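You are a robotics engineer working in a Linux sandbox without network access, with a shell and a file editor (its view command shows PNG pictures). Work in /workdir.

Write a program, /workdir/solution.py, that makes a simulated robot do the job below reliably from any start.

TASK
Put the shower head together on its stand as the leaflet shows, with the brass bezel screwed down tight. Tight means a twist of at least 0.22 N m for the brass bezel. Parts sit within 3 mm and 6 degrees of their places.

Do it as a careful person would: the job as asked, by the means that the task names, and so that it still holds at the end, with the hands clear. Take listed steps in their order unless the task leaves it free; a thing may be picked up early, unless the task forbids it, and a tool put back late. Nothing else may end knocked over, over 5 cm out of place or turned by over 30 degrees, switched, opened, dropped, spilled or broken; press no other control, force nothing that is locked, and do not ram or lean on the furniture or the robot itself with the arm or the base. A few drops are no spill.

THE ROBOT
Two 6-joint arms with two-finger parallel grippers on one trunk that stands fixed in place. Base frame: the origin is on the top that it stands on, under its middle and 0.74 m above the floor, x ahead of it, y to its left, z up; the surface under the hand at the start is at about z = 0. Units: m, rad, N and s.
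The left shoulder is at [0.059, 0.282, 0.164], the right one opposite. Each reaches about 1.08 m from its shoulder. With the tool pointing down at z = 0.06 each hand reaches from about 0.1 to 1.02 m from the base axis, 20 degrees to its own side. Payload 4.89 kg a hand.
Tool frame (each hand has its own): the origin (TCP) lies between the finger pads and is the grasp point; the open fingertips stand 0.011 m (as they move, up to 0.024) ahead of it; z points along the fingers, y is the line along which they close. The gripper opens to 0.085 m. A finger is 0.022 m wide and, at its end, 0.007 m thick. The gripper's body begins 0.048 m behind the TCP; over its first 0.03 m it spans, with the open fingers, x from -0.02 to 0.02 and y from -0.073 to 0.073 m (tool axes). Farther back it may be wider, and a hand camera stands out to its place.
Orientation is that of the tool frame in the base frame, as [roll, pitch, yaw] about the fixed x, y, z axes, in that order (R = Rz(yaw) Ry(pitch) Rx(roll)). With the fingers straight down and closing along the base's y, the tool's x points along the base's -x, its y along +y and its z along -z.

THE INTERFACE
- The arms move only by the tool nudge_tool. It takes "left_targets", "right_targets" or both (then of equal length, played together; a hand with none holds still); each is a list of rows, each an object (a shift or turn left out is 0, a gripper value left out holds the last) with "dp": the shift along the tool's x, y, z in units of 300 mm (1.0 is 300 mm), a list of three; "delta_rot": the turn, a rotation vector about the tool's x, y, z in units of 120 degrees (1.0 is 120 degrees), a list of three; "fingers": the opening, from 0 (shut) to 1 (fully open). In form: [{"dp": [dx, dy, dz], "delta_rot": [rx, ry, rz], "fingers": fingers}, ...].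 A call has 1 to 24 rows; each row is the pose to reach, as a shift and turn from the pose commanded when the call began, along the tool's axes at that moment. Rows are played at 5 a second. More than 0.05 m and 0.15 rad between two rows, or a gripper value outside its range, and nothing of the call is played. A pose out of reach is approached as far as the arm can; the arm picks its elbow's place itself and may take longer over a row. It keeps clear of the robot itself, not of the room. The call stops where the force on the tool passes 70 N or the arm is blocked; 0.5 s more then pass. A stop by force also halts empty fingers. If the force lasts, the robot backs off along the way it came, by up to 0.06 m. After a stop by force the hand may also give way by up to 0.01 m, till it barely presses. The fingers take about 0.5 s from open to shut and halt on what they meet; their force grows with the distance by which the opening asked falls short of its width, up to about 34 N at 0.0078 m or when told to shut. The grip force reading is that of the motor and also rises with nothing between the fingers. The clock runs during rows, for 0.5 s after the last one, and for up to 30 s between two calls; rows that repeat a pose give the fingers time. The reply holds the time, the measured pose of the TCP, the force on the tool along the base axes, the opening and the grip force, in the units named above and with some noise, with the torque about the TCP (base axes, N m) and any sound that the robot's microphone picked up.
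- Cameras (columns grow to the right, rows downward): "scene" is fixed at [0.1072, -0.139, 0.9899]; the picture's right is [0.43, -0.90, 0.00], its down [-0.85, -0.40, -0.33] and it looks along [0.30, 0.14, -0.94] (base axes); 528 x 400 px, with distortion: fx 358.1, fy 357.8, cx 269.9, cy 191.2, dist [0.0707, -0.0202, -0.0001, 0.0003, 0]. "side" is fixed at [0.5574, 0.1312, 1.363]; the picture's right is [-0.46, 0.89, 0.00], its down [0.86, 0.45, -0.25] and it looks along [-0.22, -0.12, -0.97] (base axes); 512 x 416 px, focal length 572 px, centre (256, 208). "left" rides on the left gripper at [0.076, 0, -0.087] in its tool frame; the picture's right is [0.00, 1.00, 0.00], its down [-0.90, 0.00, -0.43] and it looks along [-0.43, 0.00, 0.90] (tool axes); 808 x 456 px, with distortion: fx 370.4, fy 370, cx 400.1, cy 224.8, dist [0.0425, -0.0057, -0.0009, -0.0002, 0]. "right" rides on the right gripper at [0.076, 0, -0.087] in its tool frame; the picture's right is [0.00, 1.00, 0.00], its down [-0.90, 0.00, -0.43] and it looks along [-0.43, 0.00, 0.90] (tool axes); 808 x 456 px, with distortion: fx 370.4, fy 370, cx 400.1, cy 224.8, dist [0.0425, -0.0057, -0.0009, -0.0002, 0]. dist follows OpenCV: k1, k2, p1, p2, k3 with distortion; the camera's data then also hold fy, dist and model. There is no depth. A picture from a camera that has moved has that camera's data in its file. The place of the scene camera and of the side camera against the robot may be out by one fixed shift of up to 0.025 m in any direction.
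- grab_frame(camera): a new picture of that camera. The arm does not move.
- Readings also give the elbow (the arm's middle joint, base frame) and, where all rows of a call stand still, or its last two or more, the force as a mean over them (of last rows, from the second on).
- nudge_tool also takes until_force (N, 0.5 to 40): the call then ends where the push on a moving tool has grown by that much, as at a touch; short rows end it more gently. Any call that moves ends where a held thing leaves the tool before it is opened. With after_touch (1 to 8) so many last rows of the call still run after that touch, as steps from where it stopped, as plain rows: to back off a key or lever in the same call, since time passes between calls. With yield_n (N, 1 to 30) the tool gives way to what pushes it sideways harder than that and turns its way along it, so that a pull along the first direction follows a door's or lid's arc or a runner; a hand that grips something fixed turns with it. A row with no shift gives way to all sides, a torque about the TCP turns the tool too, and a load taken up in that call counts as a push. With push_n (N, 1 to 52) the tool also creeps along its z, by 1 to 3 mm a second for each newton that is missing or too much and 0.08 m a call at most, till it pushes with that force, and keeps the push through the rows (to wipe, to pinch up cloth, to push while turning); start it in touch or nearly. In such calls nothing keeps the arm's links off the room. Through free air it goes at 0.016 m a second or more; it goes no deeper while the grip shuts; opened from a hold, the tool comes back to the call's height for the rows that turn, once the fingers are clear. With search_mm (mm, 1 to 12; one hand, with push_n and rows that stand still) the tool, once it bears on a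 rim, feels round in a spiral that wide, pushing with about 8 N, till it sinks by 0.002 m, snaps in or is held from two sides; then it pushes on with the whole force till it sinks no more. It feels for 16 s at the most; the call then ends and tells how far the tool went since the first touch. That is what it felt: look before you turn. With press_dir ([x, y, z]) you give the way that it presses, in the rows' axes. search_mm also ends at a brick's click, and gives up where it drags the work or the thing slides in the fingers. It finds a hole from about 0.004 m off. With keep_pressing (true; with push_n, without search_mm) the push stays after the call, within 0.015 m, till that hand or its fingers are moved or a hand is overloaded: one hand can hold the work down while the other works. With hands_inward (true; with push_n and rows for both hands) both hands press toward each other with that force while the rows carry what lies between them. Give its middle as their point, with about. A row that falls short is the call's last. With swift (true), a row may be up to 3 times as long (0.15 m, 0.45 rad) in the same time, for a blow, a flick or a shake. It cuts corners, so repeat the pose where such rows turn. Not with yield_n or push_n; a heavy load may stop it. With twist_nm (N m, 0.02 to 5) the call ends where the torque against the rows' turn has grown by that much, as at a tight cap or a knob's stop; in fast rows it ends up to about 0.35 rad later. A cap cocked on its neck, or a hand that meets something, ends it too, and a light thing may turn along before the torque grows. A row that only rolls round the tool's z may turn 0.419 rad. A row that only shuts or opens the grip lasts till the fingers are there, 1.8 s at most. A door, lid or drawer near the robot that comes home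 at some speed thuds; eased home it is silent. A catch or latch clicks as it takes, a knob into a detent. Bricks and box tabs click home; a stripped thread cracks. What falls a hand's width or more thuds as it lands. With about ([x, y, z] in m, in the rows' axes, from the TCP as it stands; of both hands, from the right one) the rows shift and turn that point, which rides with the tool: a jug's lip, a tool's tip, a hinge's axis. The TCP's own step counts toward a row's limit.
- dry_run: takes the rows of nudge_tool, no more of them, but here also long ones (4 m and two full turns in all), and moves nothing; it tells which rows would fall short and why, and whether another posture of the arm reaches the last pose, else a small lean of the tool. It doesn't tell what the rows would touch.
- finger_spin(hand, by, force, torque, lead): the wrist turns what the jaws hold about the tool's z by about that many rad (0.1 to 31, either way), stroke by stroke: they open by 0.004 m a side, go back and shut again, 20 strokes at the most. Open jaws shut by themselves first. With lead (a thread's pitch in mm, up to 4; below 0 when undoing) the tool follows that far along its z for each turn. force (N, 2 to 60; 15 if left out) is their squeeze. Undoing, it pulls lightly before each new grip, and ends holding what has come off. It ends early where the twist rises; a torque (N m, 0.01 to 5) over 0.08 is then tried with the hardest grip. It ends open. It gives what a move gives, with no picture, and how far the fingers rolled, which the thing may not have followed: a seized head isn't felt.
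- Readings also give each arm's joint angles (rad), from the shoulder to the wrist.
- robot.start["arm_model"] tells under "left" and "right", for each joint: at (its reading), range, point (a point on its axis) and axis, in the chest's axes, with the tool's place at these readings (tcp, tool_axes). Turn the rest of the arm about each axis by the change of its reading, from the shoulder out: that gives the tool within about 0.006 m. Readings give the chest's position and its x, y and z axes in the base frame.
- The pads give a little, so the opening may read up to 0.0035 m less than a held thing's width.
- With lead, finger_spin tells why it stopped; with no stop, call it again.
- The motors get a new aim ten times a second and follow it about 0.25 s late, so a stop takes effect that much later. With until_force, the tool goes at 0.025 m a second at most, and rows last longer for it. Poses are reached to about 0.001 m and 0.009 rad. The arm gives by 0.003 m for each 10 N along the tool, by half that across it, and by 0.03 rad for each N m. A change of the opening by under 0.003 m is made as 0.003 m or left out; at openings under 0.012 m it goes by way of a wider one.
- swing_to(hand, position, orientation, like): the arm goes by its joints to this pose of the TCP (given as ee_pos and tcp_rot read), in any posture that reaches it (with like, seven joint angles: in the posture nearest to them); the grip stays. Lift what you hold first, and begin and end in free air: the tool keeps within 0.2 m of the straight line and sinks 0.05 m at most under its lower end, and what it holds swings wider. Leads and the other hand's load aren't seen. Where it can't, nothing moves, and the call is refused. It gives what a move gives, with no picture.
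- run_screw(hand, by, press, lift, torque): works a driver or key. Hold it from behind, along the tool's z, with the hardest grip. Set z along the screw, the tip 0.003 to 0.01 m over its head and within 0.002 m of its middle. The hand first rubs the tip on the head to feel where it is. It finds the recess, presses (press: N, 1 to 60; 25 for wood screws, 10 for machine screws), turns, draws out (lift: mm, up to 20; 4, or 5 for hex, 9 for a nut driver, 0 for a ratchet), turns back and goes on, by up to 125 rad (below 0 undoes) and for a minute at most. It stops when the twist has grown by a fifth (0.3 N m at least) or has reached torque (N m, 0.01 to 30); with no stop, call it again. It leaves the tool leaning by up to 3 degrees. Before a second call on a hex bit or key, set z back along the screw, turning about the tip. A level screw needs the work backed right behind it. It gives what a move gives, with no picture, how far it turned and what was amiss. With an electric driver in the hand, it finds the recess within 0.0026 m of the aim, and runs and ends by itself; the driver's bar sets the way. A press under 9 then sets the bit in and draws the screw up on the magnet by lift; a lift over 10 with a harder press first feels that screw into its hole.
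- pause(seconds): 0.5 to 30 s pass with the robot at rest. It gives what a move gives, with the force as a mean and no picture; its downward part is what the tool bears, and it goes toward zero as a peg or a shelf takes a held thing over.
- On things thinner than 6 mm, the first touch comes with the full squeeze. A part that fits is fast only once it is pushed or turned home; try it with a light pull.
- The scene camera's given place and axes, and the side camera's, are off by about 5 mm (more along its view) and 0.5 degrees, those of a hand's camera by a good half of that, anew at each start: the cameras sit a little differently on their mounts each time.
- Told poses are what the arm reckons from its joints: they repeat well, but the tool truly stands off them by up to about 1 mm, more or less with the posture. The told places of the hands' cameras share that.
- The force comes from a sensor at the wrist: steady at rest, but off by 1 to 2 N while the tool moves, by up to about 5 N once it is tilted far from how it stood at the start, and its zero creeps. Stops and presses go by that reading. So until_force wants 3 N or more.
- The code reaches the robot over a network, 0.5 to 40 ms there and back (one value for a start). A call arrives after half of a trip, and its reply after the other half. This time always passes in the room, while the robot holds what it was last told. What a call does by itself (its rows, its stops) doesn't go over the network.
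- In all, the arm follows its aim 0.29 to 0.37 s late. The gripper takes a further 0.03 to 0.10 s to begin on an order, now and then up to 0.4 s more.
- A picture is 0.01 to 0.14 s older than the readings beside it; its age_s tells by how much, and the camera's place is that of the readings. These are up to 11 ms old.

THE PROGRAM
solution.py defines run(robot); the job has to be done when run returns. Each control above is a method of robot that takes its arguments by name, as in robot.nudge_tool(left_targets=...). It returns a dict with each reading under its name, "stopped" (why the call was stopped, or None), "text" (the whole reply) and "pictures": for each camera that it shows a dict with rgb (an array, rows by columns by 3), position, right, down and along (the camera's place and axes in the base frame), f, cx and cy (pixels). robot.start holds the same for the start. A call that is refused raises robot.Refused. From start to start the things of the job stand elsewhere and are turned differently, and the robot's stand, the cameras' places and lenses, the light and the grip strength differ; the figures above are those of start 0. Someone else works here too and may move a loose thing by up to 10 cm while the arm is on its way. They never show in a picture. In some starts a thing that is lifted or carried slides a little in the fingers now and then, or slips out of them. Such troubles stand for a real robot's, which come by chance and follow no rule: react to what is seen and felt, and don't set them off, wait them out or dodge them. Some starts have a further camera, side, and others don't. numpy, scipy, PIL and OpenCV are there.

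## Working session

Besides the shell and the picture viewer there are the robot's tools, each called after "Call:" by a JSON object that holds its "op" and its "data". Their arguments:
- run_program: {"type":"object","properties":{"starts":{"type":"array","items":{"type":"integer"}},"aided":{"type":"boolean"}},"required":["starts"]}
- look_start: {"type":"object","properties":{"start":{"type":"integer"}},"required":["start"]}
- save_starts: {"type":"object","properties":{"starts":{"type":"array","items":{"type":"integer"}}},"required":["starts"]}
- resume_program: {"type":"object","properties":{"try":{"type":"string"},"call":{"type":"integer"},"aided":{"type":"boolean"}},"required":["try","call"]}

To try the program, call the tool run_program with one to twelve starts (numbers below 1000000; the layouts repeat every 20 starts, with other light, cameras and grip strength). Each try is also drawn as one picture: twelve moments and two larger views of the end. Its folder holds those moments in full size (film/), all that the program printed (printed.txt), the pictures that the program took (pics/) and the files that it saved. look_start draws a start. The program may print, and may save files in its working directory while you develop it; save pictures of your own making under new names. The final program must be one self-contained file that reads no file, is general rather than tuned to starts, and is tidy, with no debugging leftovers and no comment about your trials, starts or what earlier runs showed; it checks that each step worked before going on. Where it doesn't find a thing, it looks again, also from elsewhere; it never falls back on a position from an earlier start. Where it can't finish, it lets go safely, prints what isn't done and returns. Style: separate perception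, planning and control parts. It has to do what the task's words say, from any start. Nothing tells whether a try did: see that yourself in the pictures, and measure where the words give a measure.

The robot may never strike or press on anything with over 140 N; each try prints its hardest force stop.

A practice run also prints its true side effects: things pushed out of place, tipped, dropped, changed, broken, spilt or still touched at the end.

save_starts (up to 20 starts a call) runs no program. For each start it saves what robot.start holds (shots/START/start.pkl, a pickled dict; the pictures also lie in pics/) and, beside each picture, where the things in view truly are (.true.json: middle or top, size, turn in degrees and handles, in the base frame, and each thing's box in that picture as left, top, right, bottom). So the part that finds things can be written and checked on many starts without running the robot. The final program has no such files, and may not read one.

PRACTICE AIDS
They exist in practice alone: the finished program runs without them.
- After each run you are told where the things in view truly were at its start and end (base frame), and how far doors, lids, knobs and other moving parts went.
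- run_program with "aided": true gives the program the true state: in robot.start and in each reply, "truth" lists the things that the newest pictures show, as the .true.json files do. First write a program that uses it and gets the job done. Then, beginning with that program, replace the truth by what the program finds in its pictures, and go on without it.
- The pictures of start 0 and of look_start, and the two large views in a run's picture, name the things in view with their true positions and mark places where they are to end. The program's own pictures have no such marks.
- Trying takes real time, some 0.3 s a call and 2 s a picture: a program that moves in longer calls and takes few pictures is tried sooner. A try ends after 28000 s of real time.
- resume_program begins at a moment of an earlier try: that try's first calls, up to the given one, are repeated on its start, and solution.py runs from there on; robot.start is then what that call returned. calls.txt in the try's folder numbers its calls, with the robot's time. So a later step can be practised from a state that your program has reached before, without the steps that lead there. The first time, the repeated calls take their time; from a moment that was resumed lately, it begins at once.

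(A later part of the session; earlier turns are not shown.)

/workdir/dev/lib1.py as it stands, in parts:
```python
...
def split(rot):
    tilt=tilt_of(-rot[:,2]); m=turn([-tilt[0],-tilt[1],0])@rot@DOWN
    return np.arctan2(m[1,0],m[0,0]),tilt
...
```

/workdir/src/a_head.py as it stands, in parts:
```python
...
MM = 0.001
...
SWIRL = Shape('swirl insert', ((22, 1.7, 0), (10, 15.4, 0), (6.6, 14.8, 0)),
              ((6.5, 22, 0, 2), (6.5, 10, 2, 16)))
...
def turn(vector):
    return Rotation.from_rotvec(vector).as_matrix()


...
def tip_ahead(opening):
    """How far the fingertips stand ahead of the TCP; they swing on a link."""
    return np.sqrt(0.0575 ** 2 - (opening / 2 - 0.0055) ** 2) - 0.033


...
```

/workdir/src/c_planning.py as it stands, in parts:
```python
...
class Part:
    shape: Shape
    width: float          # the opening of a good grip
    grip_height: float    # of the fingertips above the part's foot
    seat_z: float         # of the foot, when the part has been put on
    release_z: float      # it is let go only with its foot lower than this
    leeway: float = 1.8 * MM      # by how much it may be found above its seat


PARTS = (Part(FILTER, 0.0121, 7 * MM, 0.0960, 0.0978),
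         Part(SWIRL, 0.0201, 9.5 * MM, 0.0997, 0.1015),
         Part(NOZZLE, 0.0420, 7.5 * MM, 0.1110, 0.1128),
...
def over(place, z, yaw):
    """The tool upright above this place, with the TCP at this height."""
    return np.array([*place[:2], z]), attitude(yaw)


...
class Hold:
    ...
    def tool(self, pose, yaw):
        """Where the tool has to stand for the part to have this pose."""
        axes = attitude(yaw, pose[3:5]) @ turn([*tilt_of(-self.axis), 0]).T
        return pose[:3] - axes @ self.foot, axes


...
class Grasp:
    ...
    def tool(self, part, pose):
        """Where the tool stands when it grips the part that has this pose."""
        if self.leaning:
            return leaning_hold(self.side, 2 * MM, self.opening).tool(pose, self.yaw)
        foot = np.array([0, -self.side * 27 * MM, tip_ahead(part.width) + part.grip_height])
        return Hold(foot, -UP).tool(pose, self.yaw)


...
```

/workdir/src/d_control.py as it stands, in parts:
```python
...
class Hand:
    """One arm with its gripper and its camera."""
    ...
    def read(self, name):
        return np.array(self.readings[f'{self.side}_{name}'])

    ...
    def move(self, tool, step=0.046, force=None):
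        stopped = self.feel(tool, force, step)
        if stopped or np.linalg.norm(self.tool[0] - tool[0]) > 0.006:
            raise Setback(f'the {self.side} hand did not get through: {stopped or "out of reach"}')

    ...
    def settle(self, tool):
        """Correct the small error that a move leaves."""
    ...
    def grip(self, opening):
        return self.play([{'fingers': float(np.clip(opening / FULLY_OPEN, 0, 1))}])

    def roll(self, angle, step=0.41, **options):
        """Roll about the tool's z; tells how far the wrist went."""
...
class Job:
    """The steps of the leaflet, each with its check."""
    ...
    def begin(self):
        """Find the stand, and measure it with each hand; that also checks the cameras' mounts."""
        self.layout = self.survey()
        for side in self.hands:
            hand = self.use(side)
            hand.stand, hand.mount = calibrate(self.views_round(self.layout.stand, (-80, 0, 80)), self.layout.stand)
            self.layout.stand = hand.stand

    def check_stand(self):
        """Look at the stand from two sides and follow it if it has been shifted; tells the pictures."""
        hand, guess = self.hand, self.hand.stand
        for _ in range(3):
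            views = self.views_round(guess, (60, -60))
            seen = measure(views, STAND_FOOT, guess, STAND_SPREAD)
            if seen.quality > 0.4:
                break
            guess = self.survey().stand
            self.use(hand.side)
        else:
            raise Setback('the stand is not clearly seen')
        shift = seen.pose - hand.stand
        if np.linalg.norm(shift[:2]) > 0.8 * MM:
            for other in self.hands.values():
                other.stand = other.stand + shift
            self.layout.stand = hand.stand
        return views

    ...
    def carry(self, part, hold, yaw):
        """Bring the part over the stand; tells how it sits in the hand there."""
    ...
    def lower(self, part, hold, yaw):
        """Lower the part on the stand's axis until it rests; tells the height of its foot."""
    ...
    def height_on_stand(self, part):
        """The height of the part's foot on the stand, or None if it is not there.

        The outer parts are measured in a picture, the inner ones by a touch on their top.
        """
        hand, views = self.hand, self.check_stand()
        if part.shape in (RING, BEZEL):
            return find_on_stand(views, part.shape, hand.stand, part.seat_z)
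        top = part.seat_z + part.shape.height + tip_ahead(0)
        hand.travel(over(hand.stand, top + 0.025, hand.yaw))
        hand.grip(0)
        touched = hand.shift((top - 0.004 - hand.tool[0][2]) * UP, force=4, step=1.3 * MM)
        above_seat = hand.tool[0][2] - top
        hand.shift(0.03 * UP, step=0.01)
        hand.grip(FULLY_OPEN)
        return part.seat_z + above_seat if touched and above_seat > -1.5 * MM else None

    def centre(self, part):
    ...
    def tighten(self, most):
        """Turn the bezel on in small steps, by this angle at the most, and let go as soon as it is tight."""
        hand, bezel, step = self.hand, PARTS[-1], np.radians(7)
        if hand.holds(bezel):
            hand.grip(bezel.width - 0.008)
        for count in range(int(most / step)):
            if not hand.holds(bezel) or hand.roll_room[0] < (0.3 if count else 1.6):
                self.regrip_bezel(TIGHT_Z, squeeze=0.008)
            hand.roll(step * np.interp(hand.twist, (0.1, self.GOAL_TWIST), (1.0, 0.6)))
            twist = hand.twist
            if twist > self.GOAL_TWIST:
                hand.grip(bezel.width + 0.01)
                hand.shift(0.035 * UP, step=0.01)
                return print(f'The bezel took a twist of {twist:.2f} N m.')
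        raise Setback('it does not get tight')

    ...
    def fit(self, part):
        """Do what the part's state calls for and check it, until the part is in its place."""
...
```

```bash
cd /workdir && for r in runs/05[4-9]* runs/061* runs/06[3-9]* runs/07[0-356]*; do echo "== $r $(grep -h '^VARIANT' $r/solution.py | cut -c1-330)"; grep -v '^$' $r/printed.txt | grep -E 'EVENT' | cut -c1-200; done
```

```text
== runs/054_start124 VARIANT = "H.roll(0.6, step=0.025, twist_nm=0.25); show('S'); print(H.readings['text'][-400:])"
== runs/055_start125 VARIANT = "H.roll(0.6, step=0.025, twist_nm=0.25); show('S'); print(H.readings['text'][-400:])"
== runs/056_start124 VARIANT = "H.roll(0.25, step=0.025); show('S')"
== runs/057_start226 VARIANT = "H.roll(0.25, step=0.025); show('S')"
== runs/058_start124 VARIANT = "rng=np.random.default_rng(5)\nfor i in range(30):\n H.roll(0.6, step=rng.uniform(0.022,0.028), twist_nm=0.25)\n T={t['name'][:4]:t for t in H.readings['truth']}; print(i,H.twist,T['bras']['yaw'],'%.1f'%(H.opening*1e3),end=' | ')\n if abs(T['seal']['centre'][2]-0.104)>0.0015: show('EVENT S'); break\n H.roll(-np.radians
0 -0.07 122.0 58.2 | 1 0.04 122.0 58.2 | 2 -0.16 122.0 58.2 | 3 -0.22 122.0 58.2 | 4 -0.14 123.0 58.2 | 5 -0.02 122.0 58.2 | 6 -0.13 122.0 58.2 | 7 -0.2 121.0 58.2 | 8 -0.06 121.0 58.2 | 9 -0.21 122.0
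== runs/059_start226 VARIANT = "rng=np.random.default_rng(5)\nfor i in range(30):\n H.roll(0.6, step=rng.uniform(0.022,0.028), twist_nm=0.25)\n T={t['name'][:4]:t for t in H.readings['truth']}; print(i,H.twist,T['bras']['yaw'],'%.1f'%(H.opening*1e3),end=' | ')\n if abs(T['seal']['centre'][2]-0.104)>0.0015: show('EVENT S'); break\n H.roll(-np.radians
== runs/061_start132 
== runs/061_start133 
== runs/061_start134 
== runs/061_start135 
== runs/061_start136 
== runs/061_start137 
== runs/061_start138 
== runs/061_start139 
== runs/061_start140 
== runs/061_start141 
== runs/061_start142 
== runs/061_start143 
== runs/063_start137 VARIANT = "\ndef samp(tag, n=6):\n    out = []\n    for _ in range(n):\n        H.readings.update(robot.pause(seconds=0.5)); out.append(np.r_[H.read('wrist_force'), H.read('wrist_torque')])\n    show(tag); print(np.array(out)); print(np.degrees(yaw_and_tilt(H.tool[1])[1]), H.tool[0]*1e3)\nsamp('free')\nprint(H.readings['text'])\
== runs/064_start137 VARIANT = "\ndef samp(tag, n=6):\n    out = []\n    for _ in range(n):\n        H.readings.update(robot.pause(seconds=0.5)); out.append(np.r_[H.read('wrist_force'), H.read('wrist_torque')])\n    show(tag); print(np.array(out)); print(np.degrees(yaw_and_tilt(H.tool[1])[1]), H.tool[0]*1e3)\nsamp('free')\nprint(H.readings['truth'])
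== runs/065_start137 VARIANT = "H.grip(0.051); show('hard'); deg(20, 0.12); linger(12)"
EVENT at 222.2 [([0.356, -0.077, 0.115], 0, 176.0), ([0.355, -0.083, 0.116], 3, 75.0), ([0.355, -0.081, 0.121], 3, 98.0)]
== runs/066_start137 VARIANT = "deg(14, 0.12); H.grip(0.069); show('open'); linger(14)"
== runs/067_start137 VARIANT = "\nimport time\ndef lin(tag, **o):\n    t = time.time(); c = H.readings['clock']; out = []\n    for _ in range(7):\n        H.play([{}], **o); out.append(np.r_[H.read('wrist_force'), H.read('wrist_torque')]); check()\n    print(tag, 'mean', np.mean(out, 0), 'sd', np.std(out, 0), 'w %.1f' % (H.opening * 1e3), 'gf', H.re
== runs/068_start137 VARIANT = "H.shift(-0.003 * UP); show('push'); deg(5); deg(3); deg(3); deg(3); linger(14); print(T('seal'))"
EVENT at 247.8 [([0.542, -0.036, 0.134], 88, -88.0), ([0.545, -0.028, 0.11], 7, -105.0), ([0.545, -0.027, 0.115], 7, -89.0)]
== runs/069_start137 VARIANT = "H.grip(0.050); H.play([{}] * 5, push_n=12); show('push'); deg(6, push_n=12); deg(4, push_n=12); deg(4, push_n=12); deg(3, push_n=12); linger(16, push_n=12); print(T('seal'))"
== runs/070_start137 VARIANT = "\nH.play([{'delta_rot': [2 / 120, 0, 0]}], about=[0, 0, 0.0135]); show('tilt'); linger(6, 1)\ndeg(6); deg(4); deg(4); deg(3); linger(26); print(T('seal'))"
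== runs/071_start137 VARIANT = "\ndef fast(step, n, tw):\n    rows = [{'delta_rot': [0, 0, float(step * k / np.radians(120))]} for k in range(1, n + 1)] + [{'fingers': 0.069 / 0.085}]\n    try: H.play(rows, twist_nm=tw, after_touch=1)\n    except Setback as s: print(s); H.play(rows[:-1], twist_nm=tw)\n    show('fast'); print([l[:300] for l in H.read
== runs/072_start137 VARIANT = "\ndef fast(step, n, tw):\n    rows = [{'delta_rot': [0, 0, float(step * k / np.radians(120))]} for k in range(1, n + 1)] + [{'fingers': 0.069 / 0.085}]\n    try: H.play(rows, twist_nm=tw, after_touch=1, until_force=40)\n    except Setback as s: print(s); H.play(rows[:-1], twist_nm=tw)\n    show('fast'); print([l[:300]
== runs/073_start137 VARIANT = "\ndef fast(step, n, tw):\n    rows = [{'delta_rot': [0, 0, float(step * k / np.radians(120))]} for k in range(1, n + 1)]; rows.append({**rows[-1], 'fingers': 0.069 / 0.085})\n    try: H.play(rows, twist_nm=tw, after_touch=1, until_force=40)\n    except Setback as s: print(s); H.play(rows[:-1], twist_nm=tw)\n    show('
== runs/075_start148 VARIANT = "\ndef notes(): print([l[:300] for l in H.readings['text'].splitlines() if not l.startswith(('left', 'right', 'chest', 'clock'))][:6])\nH.roll(H.roll_room[0] - 0.1, step=0.2, twist_nm=0.31); show('fast'); notes()\nfor _ in range(8): deg(3); notes()\ndeg(60, 0.1); notes(); deg(60, 0.1); notes()\n"
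== runs/076_start137 VARIANT = "\nH.grip(0.051); H.play([{'delta_rot': [3 / 120, 0, 0]}], about=[0, 0, 0.0135]); show('tilt')\ndeg(6, 0.2); deg(6, 0.2); linger(11); print('UNTILT')\nH.grip(0.069); p = over(np.array([0.3346, -0.0355]), 0.1297, H.yaw); H.move(p); H.settle(p); H.grip(0.051); linger(11)"
```

```bash
cd /workdir && python3 - <<'P'
import re
p='src/d_control.py'; s=open(p).read()
s=s.replace("""        for _ in range(3):
            hold = self.carry(part, hold, yaw)
            if self.lower(part, hold, yaw) < part.release_z:
""","""        for allowance in (0, 1.5 * MM, 3 * MM):
            hold = self.carry(part, hold, yaw)
            if self.lower(part, hold, yaw) < part.release_z + allowance:
""")
s=s.replace("""        return part.seat_z + above_seat if touched and above_seat > -1.5 * MM else None
""","""        lowest = -1.5 * MM if part.shape is SWIRL else -3 * MM      # the filter's stem ends just under the swirl's top
        return part.seat_z + above_seat if touched and above_seat > lowest else None
""")
open(p,'w').write(s)
p='src/c_planning.py'; s=open(p).read()
s=s.replace("0.0960, 0.0978)","0.0960, 0.1000)").replace("0.0997, 0.1015)","0.0997, 0.1040)")
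s=s.replace("# it is let go only with its foot lower than this","# with its foot lower than this, it may be let go")
open(p,'w').write(s)
P
cat > dev/x17.py <<'P'

class Blown(Exception): pass
def run(robot):
    import time, traceback, sys, collections
    np.set_printoptions(precision=2, suppress=True, linewidth=220)
    job = Job(robot); t0 = time.time(); log = []; state = {}; expo = collections.Counter()
    def T(k): return None if job.hand is None else next((t for t in job.hand.readings.get('truth') or [] if t['name'][:4] == k), None)
    play = Hand.play
    def checked(self, rows, **options):
        stopped = play(self, rows, **options); ring, bez = T('seal'), T('bras')
        if 'tag' in state and ring and bez:
            log.append('%s h%.1f b%s w%.1f T%s F%s z%.1f dt%.1f n%d %s %s' % (state['tag'], np.degrees(self.yaw), bez['yaw'], self.opening * 1e3, self.read('wrist_torque'), self.read('wrist_force'), self.tool[0][2] * 1e3, self.readings['clock'] - state.get('clock', 0), len(rows), options, (stopped or '')[:60])); state['clock'] = self.readings['clock']
            jump = np.linalg.norm(np.subtract(bez['centre'], state.get('bez', bez['centre']))[:2]); state['bez'] = bez['centre']
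            if jump > 0.0025 or abs(ring['centre'][2] - 0.104) > 0.0015 or np.linalg.norm(np.subtract(ring['centre'], bez['centre'])[:2]) > 0.0035 or 'stops so far' in self.readings['text']:
                print('EVT EVENT', state['tag'], ring['centre'], ring['tilt'], bez['centre'], [l for l in self.readings['text'].split('\n') if 'stops so far' in l]); print('\n'.join(log[-6:])); raise Blown
        return stopped
    Hand.play = checked
    def stop(self, most): raise StopIteration
    Job.tighten = stop
    try:
        try:
            job.begin(); del job.left_to_do[:2]
            while job.left_to_do: job.fit(job.left_to_do[0]); job.left_to_do.pop(0)
        except StopIteration: pass
        H = job.hand; rng = np.random.default_rng(int(abs(H.stand[0] * 1e8)) % 100000); state['tag'] = 'setup'
        H.grip(0.069); print('EVT begin', [(T(k)['centre'], T(k)['yaw']) for k in ('seal', 'bras', 'nozz') if T(k)], 'real %.0f' % (time.time() - t0), flush=True)
        order = []
        for i in range(90):
            if time.time() - t0 > LIMIT: break
            order = order or list(rng.permutation(list(MODES))); name = str(order.pop()); tilt, tip, squeeze, options = MODES[name]; state['tag'] = name + '-grip'
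            centre = np.array(T('bras')['centre']); drift = centre - state.setdefault('c0', centre)
            tcp, axes = over(H.stand[:3] + drift * (np.linalg.norm(drift) > 0.0015), tip + tip_ahead(0.059), rng.uniform(0.5, 1.6))
            pivot = tcp + axes[:, 2] * (tip_ahead(0.059) - (0.119 - tip) / 2); turned = axes @ turn([np.radians(tilt), 0, 0])
            pose = pivot - turned[:, 2] * np.linalg.norm(pivot - tcp), turned
            H.move(pose); H.settle(pose); H.grip(0.059 - squeeze); state['tag'] = name + '-turn'; tw = []
            for _ in range(14 if i == 0 else 4):
                H.roll(np.radians(7), **options); tw.append(round(H.twist, 2))
                if H.twist > 0.3: break
            state['tag'] = name + '-linger'; ts = []
            for _ in range(5):
                H.play([{}] * 3, **options); ts.append(np.r_[H.read('wrist_force'), H.read('wrist_torque')])
            w = H.opening; state['tag'] = name + '-open'; H.grip(0.069); expo[name] += 1
            print('CYC', i, name, 'b', T('bras')['yaw'], 'w %.1f' % (w * 1e3), tw, 'mean', np.mean(ts, 0), 'sd', np.std(ts, 0)[3:], 'real %.0f' % (time.time() - t0), flush=True)
    except Blown: pass
    except Exception: traceback.print_exc(file=sys.stdout)
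    print('EVT blocks', dict(expo)); print('\n' * 3000)
MODES = {'plain': (0, 0.1115, 0.008, {}), 'tilt': (3.5, 0.1115, 0.008, {}), 'push': (0, 0.1115, 0.008, {'push_n': 11})}
LIMIT = 2700
P
dev/build.sh x17
```

```text
1264 solution.py
```

Call:
{"op": "run_program", "data": {"starts": [124,125,132,135,137,138,147,226,243,249,252,152], "aided": true}}

```text
start 124: the program ran to its end; ended at 453 s after 356 calls; force stops 0; side effects: sh bezel is still touched; picture: runs/079_start124/film.png
truly, at the start (base frame, m): filter screen middle [0.268, 0.19, 0.019], turned 76.0 degrees; swirl insert middle [0.496, -0.047, 0.018], turned 43.0 degrees; nozzle plate middle [0.406, 0.207, 0.018], turned -21.0 degrees; sealing ring middle [0.315, -0.19, 0.021], turned -90.0 degrees; brass bezel middle [0.49, -0.159, 0.018], turned 122.0 degrees; shower head leaflet middle [0.657, -0.024, 0.133], turned -91.0 degrees; shower head shell middle [0.335, 0.015, 0.062], turned -90.0 degrees; shower head board middle [0.37, 0.015, 0.011], turned -90.0 degrees
truly, at the end (base frame, m): filter screen middle [0.269, 0.19, 0.019], turned 76.0 degrees; swirl insert middle [0.497, -0.047, 0.018], turned 43.0 degrees; nozzle plate middle [0.336, 0.016, 0.118], turned -13.0 degrees; sealing ring middle [0.333, 0.016, 0.03], turned -101.0 degrees; brass bezel middle [0.336, 0.015, 0.113], turned 113.0 degrees; shower head shell middle [0.336, 0.015, 0.062], turned -90.0 degrees; shower head board middle [0.371, 0.015, 0.011], turned -90.0 degrees; shower head leaflet middle [0.657, -0.024, 0.133], turned -91.0 degrees

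start 125: the program ran to its end; ended at 267 s after 178 calls; force stops 0; side effects: sh bezel is still touched; picture: runs/079_start125/film.png
truly, at the start (base frame, m): filter screen middle [0.264, 0.188, 0.019], turned -32.0 degrees; swirl insert middle [0.494, 0.076, 0.018], turned -18.0 degrees; nozzle plate middle [0.404, 0.175, 0.018], turned 171.0 degrees; sealing ring middle [0.315, -0.24, 0.021], turned -90.0 degrees; brass bezel middle [0.41, -0.249, 0.018], turned 99.0 degrees; shower head leaflet middle [0.657, -0.046, 0.133], turned -92.0 degrees; shower head shell middle [0.335, -0.035, 0.062], turned -90.0 degrees; shower head board middle [0.37, -0.035, 0.011], turned -90.0 degrees
truly, at the end (base frame, m): filter screen middle [0.264, 0.188, 0.019], turned -32.0 degrees; swirl insert middle [0.494, 0.076, 0.018], turned -18.0 degrees; nozzle plate middle [0.335, -0.036, 0.119], turned 175.0 degrees; sealing ring middle [0.336, -0.046, 0.107], turned -85.0 degrees; brass bezel middle [0.334, -0.036, 0.113], turned 113.0 degrees; shower head shell middle [0.334, -0.036, 0.062], turned -90.0 degrees; shower head board middle [0.37, -0.035, 0.011], turned -90.0 degrees; shower head leaflet middle [0.657, -0.046, 0.133], turned -92.0 degrees

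start 132: the program ran to its end; ended at 787 s after 640 calls; force stops 0; side effects: none; picture: runs/079_start132/film.png
truly, at the start (base frame, m): filter screen middle [0.189, 0.088, 0.019], turned 78.0 degrees; swirl insert middle [0.379, 0.022, 0.018], turned 63.0 degrees; nozzle plate middle [0.38, -0.119, 0.018], turned 29.0 degrees; sealing ring middle [0.215, -0.29, 0.021], turned -90.0 degrees; brass bezel middle [0.225, -0.21, 0.018], turned -74.0 degrees; shower head leaflet middle [0.554, -0.05, 0.133], turned -85.0 degrees
truly, at the end (base frame, m): filter screen middle [0.19, 0.088, 0.019], turned 77.0 degrees; swirl insert middle [0.38, 0.022, 0.018], turned 63.0 degrees; nozzle plate middle [0.236, -0.086, 0.118], turned 27.0 degrees; sealing ring middle [0.235, -0.086, 0.104], turned -90.0 degrees; brass bezel middle [0.235, -0.086, 0.113], turned -85.0 degrees; shower head shell middle [0.235, -0.086, 0.062], turned -91.0 degrees; shower head board middle [0.271, -0.085, 0.011], turned -90.0 degrees; shower head leaflet middle [0.554, -0.05, 0.133], turned -85.0 degrees

start 135: the program ran to its end; ended at 848 s after 690 calls; force stops 0; side effects: none; picture: runs/079_start135/film.png
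truly, at the start (base frame, m): filter screen middle [0.263, 0.18, 0.019], turned -141.0 degrees; swirl insert middle [0.445, 0.189, 0.018], turned 3.0 degrees; nozzle plate middle [0.407, -0.019, 0.018], turned 156.0 degrees; sealing ring middle [0.265, -0.14, 0.021], turned -90.0 degrees; brass bezel middle [0.426, -0.139, 0.018], turned 79.0 degrees; shower head leaflet middle [0.603, 0.037, 0.133], turned -86.0 degrees
truly, at the end (base frame, m): filter screen middle [0.264, 0.181, 0.019], turned -141.0 degrees; swirl insert middle [0.446, 0.189, 0.018], turned 3.0 degrees; nozzle plate middle [0.286, 0.066, 0.118], turned 156.0 degrees; sealing ring middle [0.286, 0.065, 0.104], turned -79.0 degrees; brass bezel middle [0.285, 0.065, 0.113], turned 65.0 degrees; shower head shell middle [0.285, 0.065, 0.062], turned -92.0 degrees; shower head board middle [0.321, 0.066, 0.011], turned -90.0 degrees; shower head leaflet middle [0.603, 0.037, 0.133], turned -86.0 degrees

start 137: the program ran to its end; ended at 760 s after 637 calls; force stops 0; side effects: none; picture: runs/079_start137/film.png
truly, at the start (base frame, m): filter screen middle [0.233, 0.171, 0.019], turned 115.0 degrees; swirl insert middle [0.361, 0.111, 0.018], turned 131.0 degrees; nozzle plate middle [0.485, 0.072, 0.018], turned 178.0 degrees; sealing ring middle [0.315, -0.24, 0.021], turned -90.0 degrees; brass bezel middle [0.495, -0.069, 0.018], turned 176.0 degrees; shower head leaflet middle [0.656, -0.072, 0.133], turned -94.0 degrees
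truly, at the end (base frame, m): filter screen middle [0.234, 0.172, 0.019], turned 115.0 degrees; swirl insert middle [0.362, 0.111, 0.018], turned 131.0 degrees; nozzle plate middle [0.335, -0.034, 0.118], turned 178.0 degrees; sealing ring middle [0.335, -0.034, 0.104], turned -91.0 degrees; brass bezel middle [0.335, -0.035, 0.113], turned 163.0 degrees; shower head shell middle [0.335, -0.035, 0.062], turned -91.0 degrees; shower head board middle [0.37, -0.035, 0.011], turned -90.0 degrees; shower head leaflet middle [0.656, -0.072, 0.133], turned -94.0 degrees

start 138: the program ran to its end; ended at 824 s after 659 calls; force stops 0; side effects: none; picture: runs/079_start138/film.png
truly, at the start (base frame, m): filter screen middle [0.306, 0.357, 0.015], turned -168.0 degrees; swirl insert middle [0.506, -0.098, 0.018], turned 59.0 degrees; nozzle plate middle [0.474, 0.164, 0.018], turned 69.0 degrees; sealing ring middle [0.315, -0.14, 0.021], turned -90.0 degrees; brass bezel middle [0.493, 0.006, 0.018], turned 74.0 degrees; shower head leaflet middle [0.669, 0.087, 0.133], turned -88.0 degrees; shower head board middle [0.37, 0.065, 0.011], turned -90.0 degrees; shower head shell middle [0.335, 0.065, 0.062], turned -90.0 degrees
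truly, at the end (base frame, m): filter screen middle [0.307, 0.36, 0.014], turned -168.0 degrees; swirl insert middle [0.506, -0.099, 0.018], turned 59.0 degrees; nozzle plate middle [0.335, 0.066, 0.118], turned 67.0 degrees; sealing ring middle [0.334, 0.064, 0.104], turned -91.0 degrees; brass bezel middle [0.335, 0.065, 0.113], turned 62.0 degrees; shower head shell middle [0.335, 0.065, 0.062], turned -91.0 degrees; shower head board middle [0.37, 0.065, 0.011], turned -90.0 degrees; shower head leaflet middle [0.669, 0.087, 0.133], turned -88.0 degrees

start 147: the program ran to its end; ended at 224 s after 151 calls; force stops 1, the hardest at 2897 N; side effects: none; picture: runs/079_start147/film.png
truly, at the start (base frame, m): filter screen middle [0.226, 0.061, 0.019], turned -77.0 degrees; swirl insert middle [0.494, 0.018, 0.018], turned 27.0 degrees; nozzle plate middle [0.346, 0.148, 0.018], turned 150.0 degrees; sealing ring middle [0.315, -0.19, 0.021], turned -90.0 degrees; brass bezel middle [0.467, -0.127, 0.018], turned -97.0 degrees; shower head leaflet middle [0.65, -0.093, 0.133], turned -91.0 degrees; shower head shell middle [0.335, 0.015, 0.062], turned -90.0 degrees; shower head board middle [0.37, 0.015, 0.011], turned -90.0 degrees
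truly, at the end (base frame, m): filter screen middle [0.227, 0.06, 0.019], turned -77.0 degrees; swirl insert middle [0.491, 0.017, 0.018], turned 28.0 degrees; nozzle plate middle [0.375, 0.472, 0.138], turned 147.0 degrees; sealing ring middle [0.381, 0.478, 0.138], turned -152.0 degrees; brass bezel middle [0.371, 0.473, 0.134], turned -107.0 degrees; shower head board middle [0.369, 0.015, 0.011], turned -90.0 degrees; shower head leaflet middle [0.65, -0.093, 0.133], turned -91.0 degrees

start 226: the program ran to its end; ended at 272 s after 186 calls; force stops 1, the hardest at 395 N; side effects: sh bezel is still touched; picture: runs/079_start226/film.png
truly, at the start (base frame, m): filter screen middle [0.234, 0.138, 0.019], turned 143.0 degrees; swirl insert middle [0.509, -0.002, 0.018], turned -170.0 degrees; nozzle plate middle [0.356, 0.202, 0.018], turned -118.0 degrees; sealing ring middle [0.315, -0.19, 0.021], turned -90.0 degrees; brass bezel middle [0.432, -0.152, 0.018], turned 165.0 degrees; shower head leaflet middle [0.666, 0.031, 0.133], turned -90.0 degrees; shower head shell middle [0.335, 0.015, 0.062], turned -90.0 degrees; shower head board middle [0.37, 0.015, 0.011], turned -90.0 degrees
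truly, at the end (base frame, m): filter screen middle [0.235, 0.137, 0.019], turned 143.0 degrees; swirl insert middle [0.51, -0.002, 0.018], turned -170.0 degrees; nozzle plate middle [0.336, 0.017, 0.119], turned -110.0 degrees; sealing ring middle [0.332, 0.016, 0.108], turned -86.0 degrees; brass bezel middle [0.335, 0.017, 0.114], turned 167.0 degrees; shower head shell middle [0.335, 0.017, 0.062], turned -88.0 degrees; shower head board middle [0.371, 0.015, 0.011], turned -90.0 degrees; shower head leaflet middle [0.666, 0.031, 0.133], turned -90.0 degrees

start 243: the program ran to its end; ended at 858 s after 737 calls; force stops 0; side effects: none; picture: runs/079_start243/film.png
truly, at the start (base frame, m): filter screen middle [0.177, 0.182, 0.019], turned 45.0 degrees; swirl insert middle [0.436, -0.001, 0.018], turned 161.0 degrees; nozzle plate middle [0.395, 0.173, 0.018], turned -61.0 degrees; sealing ring middle [0.265, -0.19, 0.021], turned -90.0 degrees; brass bezel middle [0.372, -0.132, 0.018], turned 155.0 degrees; shower head leaflet middle [0.621, -0.026, 0.133], turned -89.0 degrees
truly, at the end (base frame, m): filter screen middle [0.178, 0.182, 0.019], turned 45.0 degrees; swirl insert middle [0.437, -0.001, 0.018], turned 160.0 degrees; nozzle plate middle [0.286, 0.014, 0.118], turned -62.0 degrees; sealing ring middle [0.285, 0.015, 0.104], turned -91.0 degrees; brass bezel middle [0.286, 0.015, 0.113], turned 146.0 degrees; shower head shell middle [0.286, 0.015, 0.062], turned -91.0 degrees; shower head board middle [0.321, 0.015, 0.011], turned -90.0 degrees; shower head leaflet middle [0.621, -0.026, 0.133], turned -89.0 degrees

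start 249: the program ran to its end; ended at 764 s after 592 calls; force stops 0; side effects: none; picture: runs/079_start249/film.png
truly, at the start (base frame, m): filter screen middle [0.242, 0.027, 0.019], turned -16.0 degrees; swirl insert middle [0.452, -0.047, 0.018], turned 53.0 degrees; nozzle plate middle [0.471, -0.243, 0.018], turned -137.0 degrees; sealing ring middle [0.315, -0.29, 0.021], turned -90.0 degrees; brass bezel middle [0.35, -0.21, 0.018], turned 179.0 degrees; shower head leaflet middle [0.661, -0.006, 0.133], turned -87.0 degrees; shower head shell middle [0.335, -0.085, 0.062], turned -90.0 degrees; shower head board middle [0.37, -0.085, 0.011], turned -90.0 degrees
truly, at the end (base frame, m): filter screen middle [0.243, 0.028, 0.019], turned -16.0 degrees; swirl insert middle [0.453, -0.047, 0.018], turned 53.0 degrees; nozzle plate middle [0.335, -0.084, 0.118], turned -145.0 degrees; sealing ring middle [0.336, -0.085, 0.104], turned -105.0 degrees; brass bezel middle [0.335, -0.085, 0.113], turned 171.0 degrees; shower head shell middle [0.335, -0.085, 0.062], turned -91.0 degrees; shower head board middle [0.37, -0.085, 0.011], turned -90.0 degrees; shower head leaflet middle [0.661, -0.006, 0.133], turned -87.0 degrees; lock board middle [0.275, -0.085, -0.303], turned -90.0 degrees

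start 252: the program ran to its end; ended at 760 s after 601 calls; force stops 0; side effects: none; picture: runs/079_start252/film.png
truly, at the start (base frame, m): filter screen middle [0.189, 0.088, 0.019], turned 78.0 degrees; swirl insert middle [0.379, 0.022, 0.018], turned 63.0 degrees; nozzle plate middle [0.38, -0.119, 0.018], turned 29.0 degrees; sealing ring middle [0.215, -0.29, 0.021], turned -90.0 degrees; brass bezel middle [0.225, -0.21, 0.018], turned -74.0 degrees; shower head leaflet middle [0.554, -0.05, 0.133], turned -85.0 degrees; shower head board middle [0.27, -0.085, 0.011], turned -90.0 degrees
truly, at the end (base frame, m): filter screen middle [0.189, 0.089, 0.019], turned 77.0 degrees; swirl insert middle [0.379, 0.022, 0.018], turned 63.0 degrees; nozzle plate middle [0.233, -0.085, 0.118], turned 27.0 degrees; sealing ring middle [0.233, -0.084, 0.104], turned -95.0 degrees; brass bezel middle [0.234, -0.085, 0.113], turned -86.0 degrees; shower head shell middle [0.234, -0.085, 0.062], turned -91.0 degrees; shower head board middle [0.269, -0.085, 0.011], turned -90.0 degrees; shower head leaflet middle [0.554, -0.05, 0.133], turned -85.0 degrees

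start 152: the program ran to its end; ended at 763 s after 638 calls; force stops 0; side effects: none; picture: runs/079_start152/film.png
truly, at the start (base frame, m): filter screen middle [0.189, 0.088, 0.019], turned 78.0 degrees; swirl insert middle [0.379, 0.022, 0.018], turned 63.0 degrees; nozzle plate middle [0.38, -0.119, 0.018], turned 29.0 degrees; sealing ring middle [0.215, -0.29, 0.021], turned -90.0 degrees; brass bezel middle [0.225, -0.21, 0.018], turned -74.0 degrees; shower head leaflet middle [0.554, -0.05, 0.133], turned -85.0 degrees; shower head shell middle [0.235, -0.085, 0.062], turned -90.0 degrees
truly, at the end (base frame, m): filter screen middle [0.19, 0.088, 0.019], turned 77.0 degrees; swirl insert middle [0.38, 0.022, 0.018], turned 63.0 degrees; nozzle plate middle [0.235, -0.085, 0.118], turned 27.0 degrees; sealing ring middle [0.234, -0.086, 0.104], turned -92.0 degrees; brass bezel middle [0.234, -0.086, 0.113], turned -92.0 degrees; shower head shell middle [0.234, -0.086, 0.062], turned -91.0 degrees; shower head board middle [0.271, -0.085, 0.011], turned -90.0 degrees; shower head leaflet middle [0.554, -0.05, 0.133], turned -85.0 degrees
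```

```bash
cd /workdir; for r in runs/079*; do echo "== $r $(grep -h 'EVT blocks' $r/printed.txt)"; grep -h -A6 'EVT EVENT' $r/printed.txt | cut -c1-190; done; for s in 124 125 147 226; do grep -h -E '^(CYC|EVT begin)' runs/079_start$s/printed.txt | tail -4 | cut -c1-200; done
```

```text
== runs/079_start124 EVT blocks {'push': 6, 'tilt': 5, 'plain': 6}
EVT EVENT tilt-turn [0.333, 0.016, 0.03] 0 [0.336, 0.015, 0.113] []
plain-linger h24.2 b113.0 w59.5 T[0.48 0.26 0.04] F[-1.  -1.8  0.2] z130.5 dt1.2 n3 {} 
plain-linger h24.1 b113.0 w59.5 T[-0.71 -0.15  0.1 ] F[-1.8  0.9  0.4] z130.5 dt1.3 n3 {} 
plain-open h24.1 b113.0 w68.8 T[-0.07 -0.03  0.05] F[-0.1  0.2  0.2] z130.3 dt1.0 n1 {} 
tilt-grip h87.2 b113.0 w68.8 T[0.   0.1  0.03] F[ 0.7 -0.2 -0.1] z131.1 dt2.4 n9 {} 
tilt-grip h87.1 b113.0 w59.5 T[-0.08  0.85  0.1 ] F[ 1.5 -0.8  2.3] z131.3 dt1.0 n1 {} 
tilt-turn h80.4 b113.0 w58.9 T[ 0.05 -0.06  0.2 ] F[-0.1 -0.5  1. ] z131.5 dt1.5 n1 {} 
== runs/079_start125 EVT blocks {}
EVT EVENT plain-linger [0.336, -0.046, 0.107] 6 [0.334, -0.036, 0.113] []
plain-turn h23.2 b95.0 w59.2 T[-0.27 -0.21  0.28] F[-4.4  2.7  1. ] z130.2 dt0.9 n1 {} 
plain-turn h16.4 b95.0 w58.4 T[-0.06  0.01  0.5 ] F[-2.6  2.5  0.9] z130.3 dt0.9 n1 {} 
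plain-linger h15.9 b95.0 w58.4 T[0.71 0.18 0.23] F[-2.6  0.7  0.6] z130.3 dt1.3 n3 {} 
plain-linger h15.7 b94.0 w58.4 T[0.73 0.17 0.02] F[-4.   0.6  0.5] z130.3 dt1.3 n3 {} 
plain-linger h15.5 b94.0 w58.4 T[0.59 0.18 0.31] F[-3.1  1.8  0.3] z130.3 dt1.3 n3 {} 
plain-linger h14.7 b113.0 w58.8 T[ 0.26  0.1  -0.09] F[ 0.3 -0.2  0.3] z130.3 dt2.1 n3 {} 
== runs/079_start132 EVT blocks {'push': 14, 'plain': 14, 'tilt': 14}
== runs/079_start135 EVT blocks {'push': 13, 'plain': 12, 'tilt': 13}
== runs/079_start137 EVT blocks {'push': 14, 'tilt': 14, 'plain': 13}
== runs/079_start138 EVT blocks {'plain': 13, 'push': 13, 'tilt': 13}
== runs/079_start147 EVT blocks {}
EVT EVENT plain-linger [0.392, 0.469, 0.144] 82 [0.382, 0.461, 0.134] ['stops so far: 1, the hardest at 2897 N']
plain-turn h21.7 b-72.0 w59.5 T[-0.41 -0.14  0.03] F[-2.2 -1.7 -0.1] z130.2 dt1.0 n1 {} 
plain-turn h14.4 b-79.0 w59.2 T[-0.4  -0.08  0.02] F[-2.3 -1.9 -0.1] z130.1 dt0.9 n1 {} 
plain-turn h7.4 b-86.0 w59.2 T[ 0.15 -0.01 -0.02] F[-1.7 -1.6  1.7] z130.0 dt0.9 n1 {} 
plain-turn h0.5 b-93.0 w59.2 T[ 0.41 -0.07  0.04] F[ 1.2  0.9 -0.3] z130.0 dt0.8 n1 {} 
plain-turn h-5.9 b-100.0 w59.2 T[ 0.5  -0.07  0.32] F[ 0.5 -0.7 -0.1] z129.9 dt0.9 n1 {} 
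plain-linger h-4.5 b-98.0 w69.5 T[-0.11 -0.1  -0.06] F[ 2.6  3.7 -4.1] z358.3 dt1.6 n3 {} stopped in row 3 (right hand): the force on the tool passed 
== runs/079_start152 EVT blocks {'push': 14, 'plain': 14, 'tilt': 15}
== runs/079_start226 EVT blocks {'plain': 1, 'push': 1, 'tilt': 1}
EVT EVENT push-linger [0.332, 0.016, 0.108] 8 [0.335, 0.017, 0.114] ['stops so far: 1, the hardest at 395 N']
push-grip h86.1 b162.0 w69.1 T[0.05 0.07 0.01] F[ 0.5 -0.3  0.2] z130.5 dt1.7 n5 {} 
push-grip h86.4 b162.0 w69.1 T[0.02 0.1  0.01] F[0.6 0.  0.5] z130.3 dt1.0 n1 {} 
push-grip h86.3 b162.0 w58.8 T[ 0.07 -0.15 -0.07] F[-2.4  0.5  0.1] z130.3 dt1.8 n1 {} 
push-turn h80.4 b162.0 w58.8 T[0.04 0.05 0.47] F[-4.1 -0.9  4.8] z129.2 dt0.9 n1 {'push_n': 11} 
push-linger h80.0 b162.0 w58.8 T[ 0.07 -0.01  0.29] F[-2.5 -2.1  9.1] z128.8 dt1.3 n3 {'push_n': 11} 
push-linger h79.7 b167.0 w69.1 T[-0.1  -0.13 -0.1 ] F[ 1.7 -4.   6.1] z135.5 dt1.3 n3 {'push_n': 11} stopped in row 3 (right hand): the force on the tool passed 
== runs/079_start243 EVT blocks {'plain': 15, 'tilt': 15, 'push': 14}
== runs/079_start249 EVT blocks {'push': 13, 'plain': 13, 'tilt': 12}
== runs/079_start252 EVT blocks {'plain': 13, 'push': 14, 'tilt': 14}
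CYC 13 plain b 114.0 w 58.9 [0.34] mean [ 0.14  1.48  0.62 -0.08  0.01 -0.19] sd [0.05 0.47 0.24] real 1203
CYC 14 tilt b 113.0 w 58.9 [0.98] mean [ 0.34 -0.34  0.76 -0.02  0.05  0.66] sd [0.37 0.16 0.17] real 1259
CYC 15 push b 113.0 w 59.2 [1.08] mean [-1.8   0.24 11.   -0.11  0.15  0.73] sd [0.07 0.15 0.19] real 1316
CYC 16 plain b 113.0 w 59.5 [0.87] mean [-0.86 -0.62  0.34  0.08  0.13  0.32] sd [0.51 0.19 0.24] real 1370
EVT begin [([0.335, -0.036, 0.104], -94.0), ([0.335, -0.035, 0.113], 136.0), ([0.335, -0.035, 0.119], 166.0)] real 442
EVT begin [([0.335, 0.015, 0.104], -85.0), ([0.335, 0.015, 0.113], -58.0), ([0.335, 0.015, 0.119], 148.0)] real 401
EVT begin [([0.335, 0.014, 0.104], -92.0), ([0.335, 0.015, 0.113], -153.0), ([0.335, 0.015, 0.119], -118.0)] real 393
CYC 0 plain b 162.0 w 59.2 [0.04, 0.02, 0.04, 0.03, 0.02, 0.3, 0.21, 0.04, 0.55] mean [ 0.1  -0.3   0.24 -0.07  0.08  0.32] sd [0.2  0.05 0.15] real 488
CYC 1 push b 162.0 w 59.2 [0.41] mean [-3.28  0.64  9.64  0.08  0.06  0.18] sd [0.04 0.06 0.01] real 543
CYC 2 tilt b 162.0 w 59.5 [0.39] mean [-3.2   1.22  0.36  0.27  0.36  0.14] sd [0.03 0.03 0.08] real 595
```

```bash
cd /workdir && for r in runs/079*; do echo "${r#runs/} $(grep -h 'EVT begin' $r/printed.txt | cut -c10-130) b: $(grep -h '^CYC' $r/printed.txt | awk '{printf "%d ", $5}' | cut -c1-60)"; done; grep -h 'EVT ring' runs/062_start137/printed.txt runs/062_start13[258]/printed.txt| cut -c1-200; for r in runs/053*; do echo "${r#runs/} $(grep -h 'EVT begin' $r/printed.txt | grep -o "yaw.: [-0-9.]*") $(grep -h '^CYC' $r/printed.txt | awk '{printf "%d ", $8}'| cut -c1-70)"; done; grep -h -o "sealing ring[^}]*}" runs/064_start137/printed.txt runs/069_start137/printed.txt runs/070_start137/printed.txt | head -3; grep -h '^start\|^after\|^roll' runs/054_start124/printed.txt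 runs/065_start137/printed.txt runs/068_start137/printed.txt runs/069_start137/printed.txt runs/070_start137/printed.txt runs/076_start137/printed.txt | cut -c1-130
```

```text
079_start124  [([0.335, 0.016, 0.104], -92.0), ([0.335, 0.015, 0.113], 162.0), ([0.335, 0.016, 0.119], -13.0)] real 403 b: 117 117 115 115 115 115 115 114 114 114 114 114 113 114 113 
079_start125  [([0.335, -0.036, 0.104], -94.0), ([0.335, -0.035, 0.113], 136.0), ([0.335, -0.035, 0.119], 166.0)] real 442 b: 
079_start132  [([0.235, -0.085, 0.104], -89.0), ([0.235, -0.085, 0.113], -32.0), ([0.236, -0.085, 0.119], 29.0)] real 389 b: -79 -79 -81 -82 -82 -82 -82 -82 -82 -82 -82 -82 -82 -82 -82 
079_start135  [([0.286, 0.065, 0.104], -78.0), ([0.285, 0.065, 0.113], 117.0), ([0.286, 0.065, 0.119], 158.0)] real 546 b: 75 72 72 70 70 70 70 70 69 69 69 69 69 69 69 69 69 69 69 68 
079_start137  [([0.335, -0.034, 0.104], -90.0), ([0.335, -0.035, 0.113], -142.0), ([0.336, -0.035, 0.119], 177.0)] real 391 b: 173 167 167 166 166 166 166 166 166 166 166 166 166 166 166 
079_start138  [([0.335, 0.064, 0.104], -93.0), ([0.335, 0.065, 0.113], 85.0), ([0.335, 0.065, 0.119], 69.0)] real 460 b: 72 70 68 68 68 68 67 67 67 66 66 66 66 66 65 65 65 65 65 64 
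079_start147  [([0.335, 0.015, 0.104], -85.0), ([0.335, 0.015, 0.113], -58.0), ([0.335, 0.015, 0.119], 148.0)] real 401 b: 
079_start152  [([0.235, -0.085, 0.104], -89.0), ([0.235, -0.085, 0.113], -30.0), ([0.235, -0.085, 0.119], 30.0)] real 379 b: -78 -81 -81 -81 -82 -82 -82 -82 -82 -82 -82 -82 -82 -82 -86 
079_start226  [([0.335, 0.014, 0.104], -92.0), ([0.335, 0.015, 0.113], -153.0), ([0.335, 0.015, 0.119], -118.0)] real 393 b: 162 162 162 
079_start243  [([0.284, 0.015, 0.104], -90.0), ([0.285, 0.015, 0.113], -172.0), ([0.285, 0.014, 0.119], -61.0)] real 491 b: 150 150 150 150 150 150 149 149 148 148 148 148 148 148 148 
079_start249  [([0.336, -0.085, 0.104], -104.0), ([0.335, -0.085, 0.113], -142.0), ([0.335, -0.085, 0.119], -144.0)] real 458 b: 176 174 173 173 173 173 173 173 173 173 173 173 173 173 173 
079_start252  [([0.235, -0.086, 0.104], -90.0), ([0.235, -0.085, 0.113], -30.0), ([0.234, -0.085, 0.119], 29.0)] real 392 b: -78 -78 -80 -81 -81 -82 -82 -83 -83 -83 -83 -83 -83 -83 -83 
EVT ring {'name': 'sealing ring', 'centre': [0.335, -0.035, 0.104], 'size': [0.059, 0.059, 0.004], 'yaw': -85.0, 'tilt': 0, 'foot_top_z': [0.102, 0.106]}
EVT ring {'name': 'sealing ring', 'centre': [0.236, -0.084, 0.104], 'size': [0.059, 0.059, 0.004], 'yaw': -88.0, 'tilt': 0, 'foot_top_z': [0.102, 0.106]}
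EVT ring {'name': 'sealing ring', 'centre': [0.285, 0.066, 0.104], 'size': [0.059, 0.059, 0.004], 'yaw': -89.0, 'tilt': 0, 'foot_top_z': [0.102, 0.106]}
EVT ring {'name': 'sealing ring', 'centre': [0.335, 0.064, 0.104], 'size': [0.059, 0.059, 0.004], 'yaw': -89.0, 'tilt': 0, 'foot_top_z': [0.102, 0.106]}
053_start120 yaw': -100.0 -93 -87 -93 -93 -93 -93 -92 -93 -93 -93 -94 -92 -93 -93 -95 -95 -95 
053_start121 yaw': -98.0 132 132 133 133 134 132 132 133 131 131 133 132 133 133 133 130 130 
053_start122 yaw': -96.0 -88 -89 -88 -88 -88 -89 -88 -89 -89 -88 -88 -88 -87 -87 -86 -88 -91 
053_start123 yaw': -89.0 152 151 148 148 150 147 148 150 150 152 152 175 152 151 151 150 151 
053_start124 yaw': -87.0 111 105 100 96 93 92 92 91 90 90 90 90 90 90 90 90 90 90 90 
053_start125 yaw': -76.0 97 98 98 96 98 97 97 97 97 97 95 100 96 97 97 96 96 91 
053_start126 yaw': -90.0 161 165 160 161 161 161 162 161 161 162 160 161 162 159 162 161 
053_start127 yaw': -94.0 -101 -101 -101 -94 -89 -89 -89 -89 -88 -89 -89 -89 -89 
053_start128 yaw': -92.0 8 7 11 9 9 9 7 9 8 8 7 8 9 8 
053_start129 yaw': -90.0 180 180 180 180 180 180 180 180 180 180 179 179 179 179 179 179 
053_start130 yaw': -91.0 -18 -19 -19 -18 -18 -22 -21 -21 -22 -21 -22 -21 -21 -22 -22 -21 -19 -2
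053_start131 yaw': -90.0 -95 -94 -94 -94 -94 -95 -95 -94 -96 -96 -96 -95 -96 -94 -96 -97 -94 
sealing ring', 'centre': [0.335, -0.035, 0.104], 'size': [0.059, 0.059, 0.004], 'yaw': -85.0, 'tilt': 0, 'foot_top_z': [0.102, 0.106]}
sealing ring', 'centre': [0.335, -0.035, 0.104], 'size': [0.059, 0.059, 0.004], 'yaw': -85.0, 'tilt': 0, 'foot_top_z': [0.102, 0.106]}
sealing ring', 'centre': [0.335, -0.036, 0.104], 'size': [0.059, 0.059, 0.004], 'yaw': -86.0, 'tilt': 0, 'foot_top_z': [0.102, 0.106]}
start 219.8 yaw 166.2 z 131.0 [ 0.9 -3.3  1. ] Tz 0.04 w 58.9 [([0.335, 0.014, 0.104], 0, -92.0), ([0.335, 0.015, 0.113], 0, 130.0
start 214.7 yaw -23.5 z 129.7 [2.9 1.8 2. ] [ 0.12 -0.09  0.03] w 59.5 b 177.0 real 0
roll 20 217.3 yaw -42.8 z 129.3 [-0.3  1.   3.4] [-0.01 -0.03  0.38] w 59.2 b 165.0 real 17
start 214.7 yaw -23.5 z 129.7 [2.9 1.8 2. ] [ 0.12 -0.09  0.03] w 59.5 b 177.0 real 0
roll 5 216.9 yaw -28.3 z 129.2 [1.1 1.  9.9] [-0.05 -0.05  0.11] w 59.5 b 173.0 real 12
roll 3 218.0 yaw -31.1 z 128.9 [1.3 1.  7.8] [ 0.05 -0.07  0.2 ] w 59.5 b 170.0 real 19
roll 3 219.0 yaw -33.9 z 128.4 [1.3 1.2 7.1] [ 0.06 -0.13  0.27] w 59.5 b 169.0 real 25
roll 3 220.0 yaw -37.0 z 127.7 [-1.5  2.3  4.8] [-0.04 -0.1   0.23] w 59.5 b 169.0 real 30
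start 214.7 yaw -23.5 z 129.7 [2.9 1.8 2. ] [ 0.12 -0.09  0.03] w 59.5 b 177.0 real 0
roll 6 219.2 yaw -29.3 z 129.5 [0.6 0.6 9.8] [ 0.11 -0.22  0.14] w 59.5 b 172.0 real 24
roll 4 220.4 yaw -33.1 z 129.4 [ 0.4 -0.2 12.6] [ 0.06 -0.14  0.35] w 59.5 b 168.0 real 32
roll 4 221.6 yaw -36.7 z 128.6 [1.1 0.8 9.1] [-0.01 -0.1   0.45] w 59.5 b 167.0 real 40
roll 3 222.6 yaw -40.0 z 127.4 [ 1.   0.8 10.6] [ 0.01 -0.02  0.31] w 59.2 b 167.0 real 47
after 258.2 yaw -40.9 z 125.9 [-0.2  0.  13.7] [-0.06  0.05 -0.12] w 59.2 b 167.0 real 272
start 214.7 yaw -23.5 z 129.7 [2.9 1.8 2. ] [ 0.12 -0.09  0.03] w 59.5 b 177.0 real 0
after 220.4 yaw -23.6 z 129.5 [1.2 1.5 0.9] [ 0.42 -0.32  0.01] w 59.5 b 177.0 real 35
roll 6 221.9 yaw -29.4 z 129.5 [1.8 2.  2. ] [ 0.17 -0.2   0.14] w 59.5 b 172.0 real 43
roll 4 223.2 yaw -33.2 z 129.4 [0.9 0.4 2.3] [ 0.12 -0.17  0.24] w 59.5 b 168.0 real 53
roll 4 224.4 yaw -37.1 z 129.2 [0.3 0.2 2.4] [ 0.16 -0.13  0.27] w 59.5 b 168.0 real 60
roll 3 225.4 yaw -39.9 z 129.2 [0.4 0.  0.4] [ 0.05 -0.06  0.23] w 59.5 b 168.0 real 66
after 283.2 yaw -40.5 z 129.2 [ 0.5  1.1 -0.2] [-0.21  0.07 -0.1 ] w 59.2 b 168.0 real 396
start 214.7 yaw -23.5 z 129.7 [2.9 1.8 2. ] [ 0.12 -0.09  0.03] w 59.5 b 177.0 real 0
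roll 6 217.8 yaw -29.2 z 129.3 [ 0.  -0.4  2.7] [ 0.52 -0.37  0.15] w 59.5 b 172.0 real 12
roll 6 218.6 yaw -34.7 z 129.3 [4.6 2.8 0.1] [ 0.42 -0.28  0.47] w 59.5 b 166.0 real 16
after 243.0 yaw -35.4 z 128.2 [1.4 1.5 0. ] [ 0.6  -0.46  0.07] w 59.5 b 166.0 real 129
after 271.0 yaw -35.3 z 129.8 [0.8 1.2 0.2] [-0.28  0.08  0.06] w 59.5 b 166.0 real 258
```

```bash
cd /workdir && python3 - <<'P'
p='src/d_control.py'; s=open(p).read()
a="""PARTS[-1], np.radians(7)"""
assert a in s
s=s.replace(a,"PARTS[-1], np.radians(13)")
a="hand.roll(step * np.interp(hand.twist, (0.1, self.GOAL_TWIST), (1.0, 0.6)))"
assert a in s
s=s.replace(a,"hand.roll(step)")
open(p,'w').write(s)
P
grep -n "allowance\|lowest" src/d_control.py; grep -n "Part(" src/c_planning.py; dev/build.sh shim
```

```text
341:        for allowance in (0, 1.5 * MM, 3 * MM):
343:            if self.lower(part, hold, yaw) < part.release_z + allowance:
379:        lowest = -1.5 * MM if part.shape is SWIRL else -3 * MM      # the filter's stem ends just under the swirl's top
380:        return part.seat_z + above_seat if touched and above_seat > lowest else None
22:PARTS = (Part(FILTER, 0.0121, 7 * MM, 0.0960, 0.1000),
23:         Part(SWIRL, 0.0201, 9.5 * MM, 0.0997, 0.1040),
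24:         Part(NOZZLE, 0.0420, 7.5 * MM, 0.1110, 0.1128),
25:         Part(RING, 0.0053, 0.0, 0.1020, 0.130, leeway=3 * MM),
26:         Part(BEZEL, 0.0590, 5.5 * MM, 0.1120, 0.1165, leeway=2.5 * MM))
1280 solution.py
```

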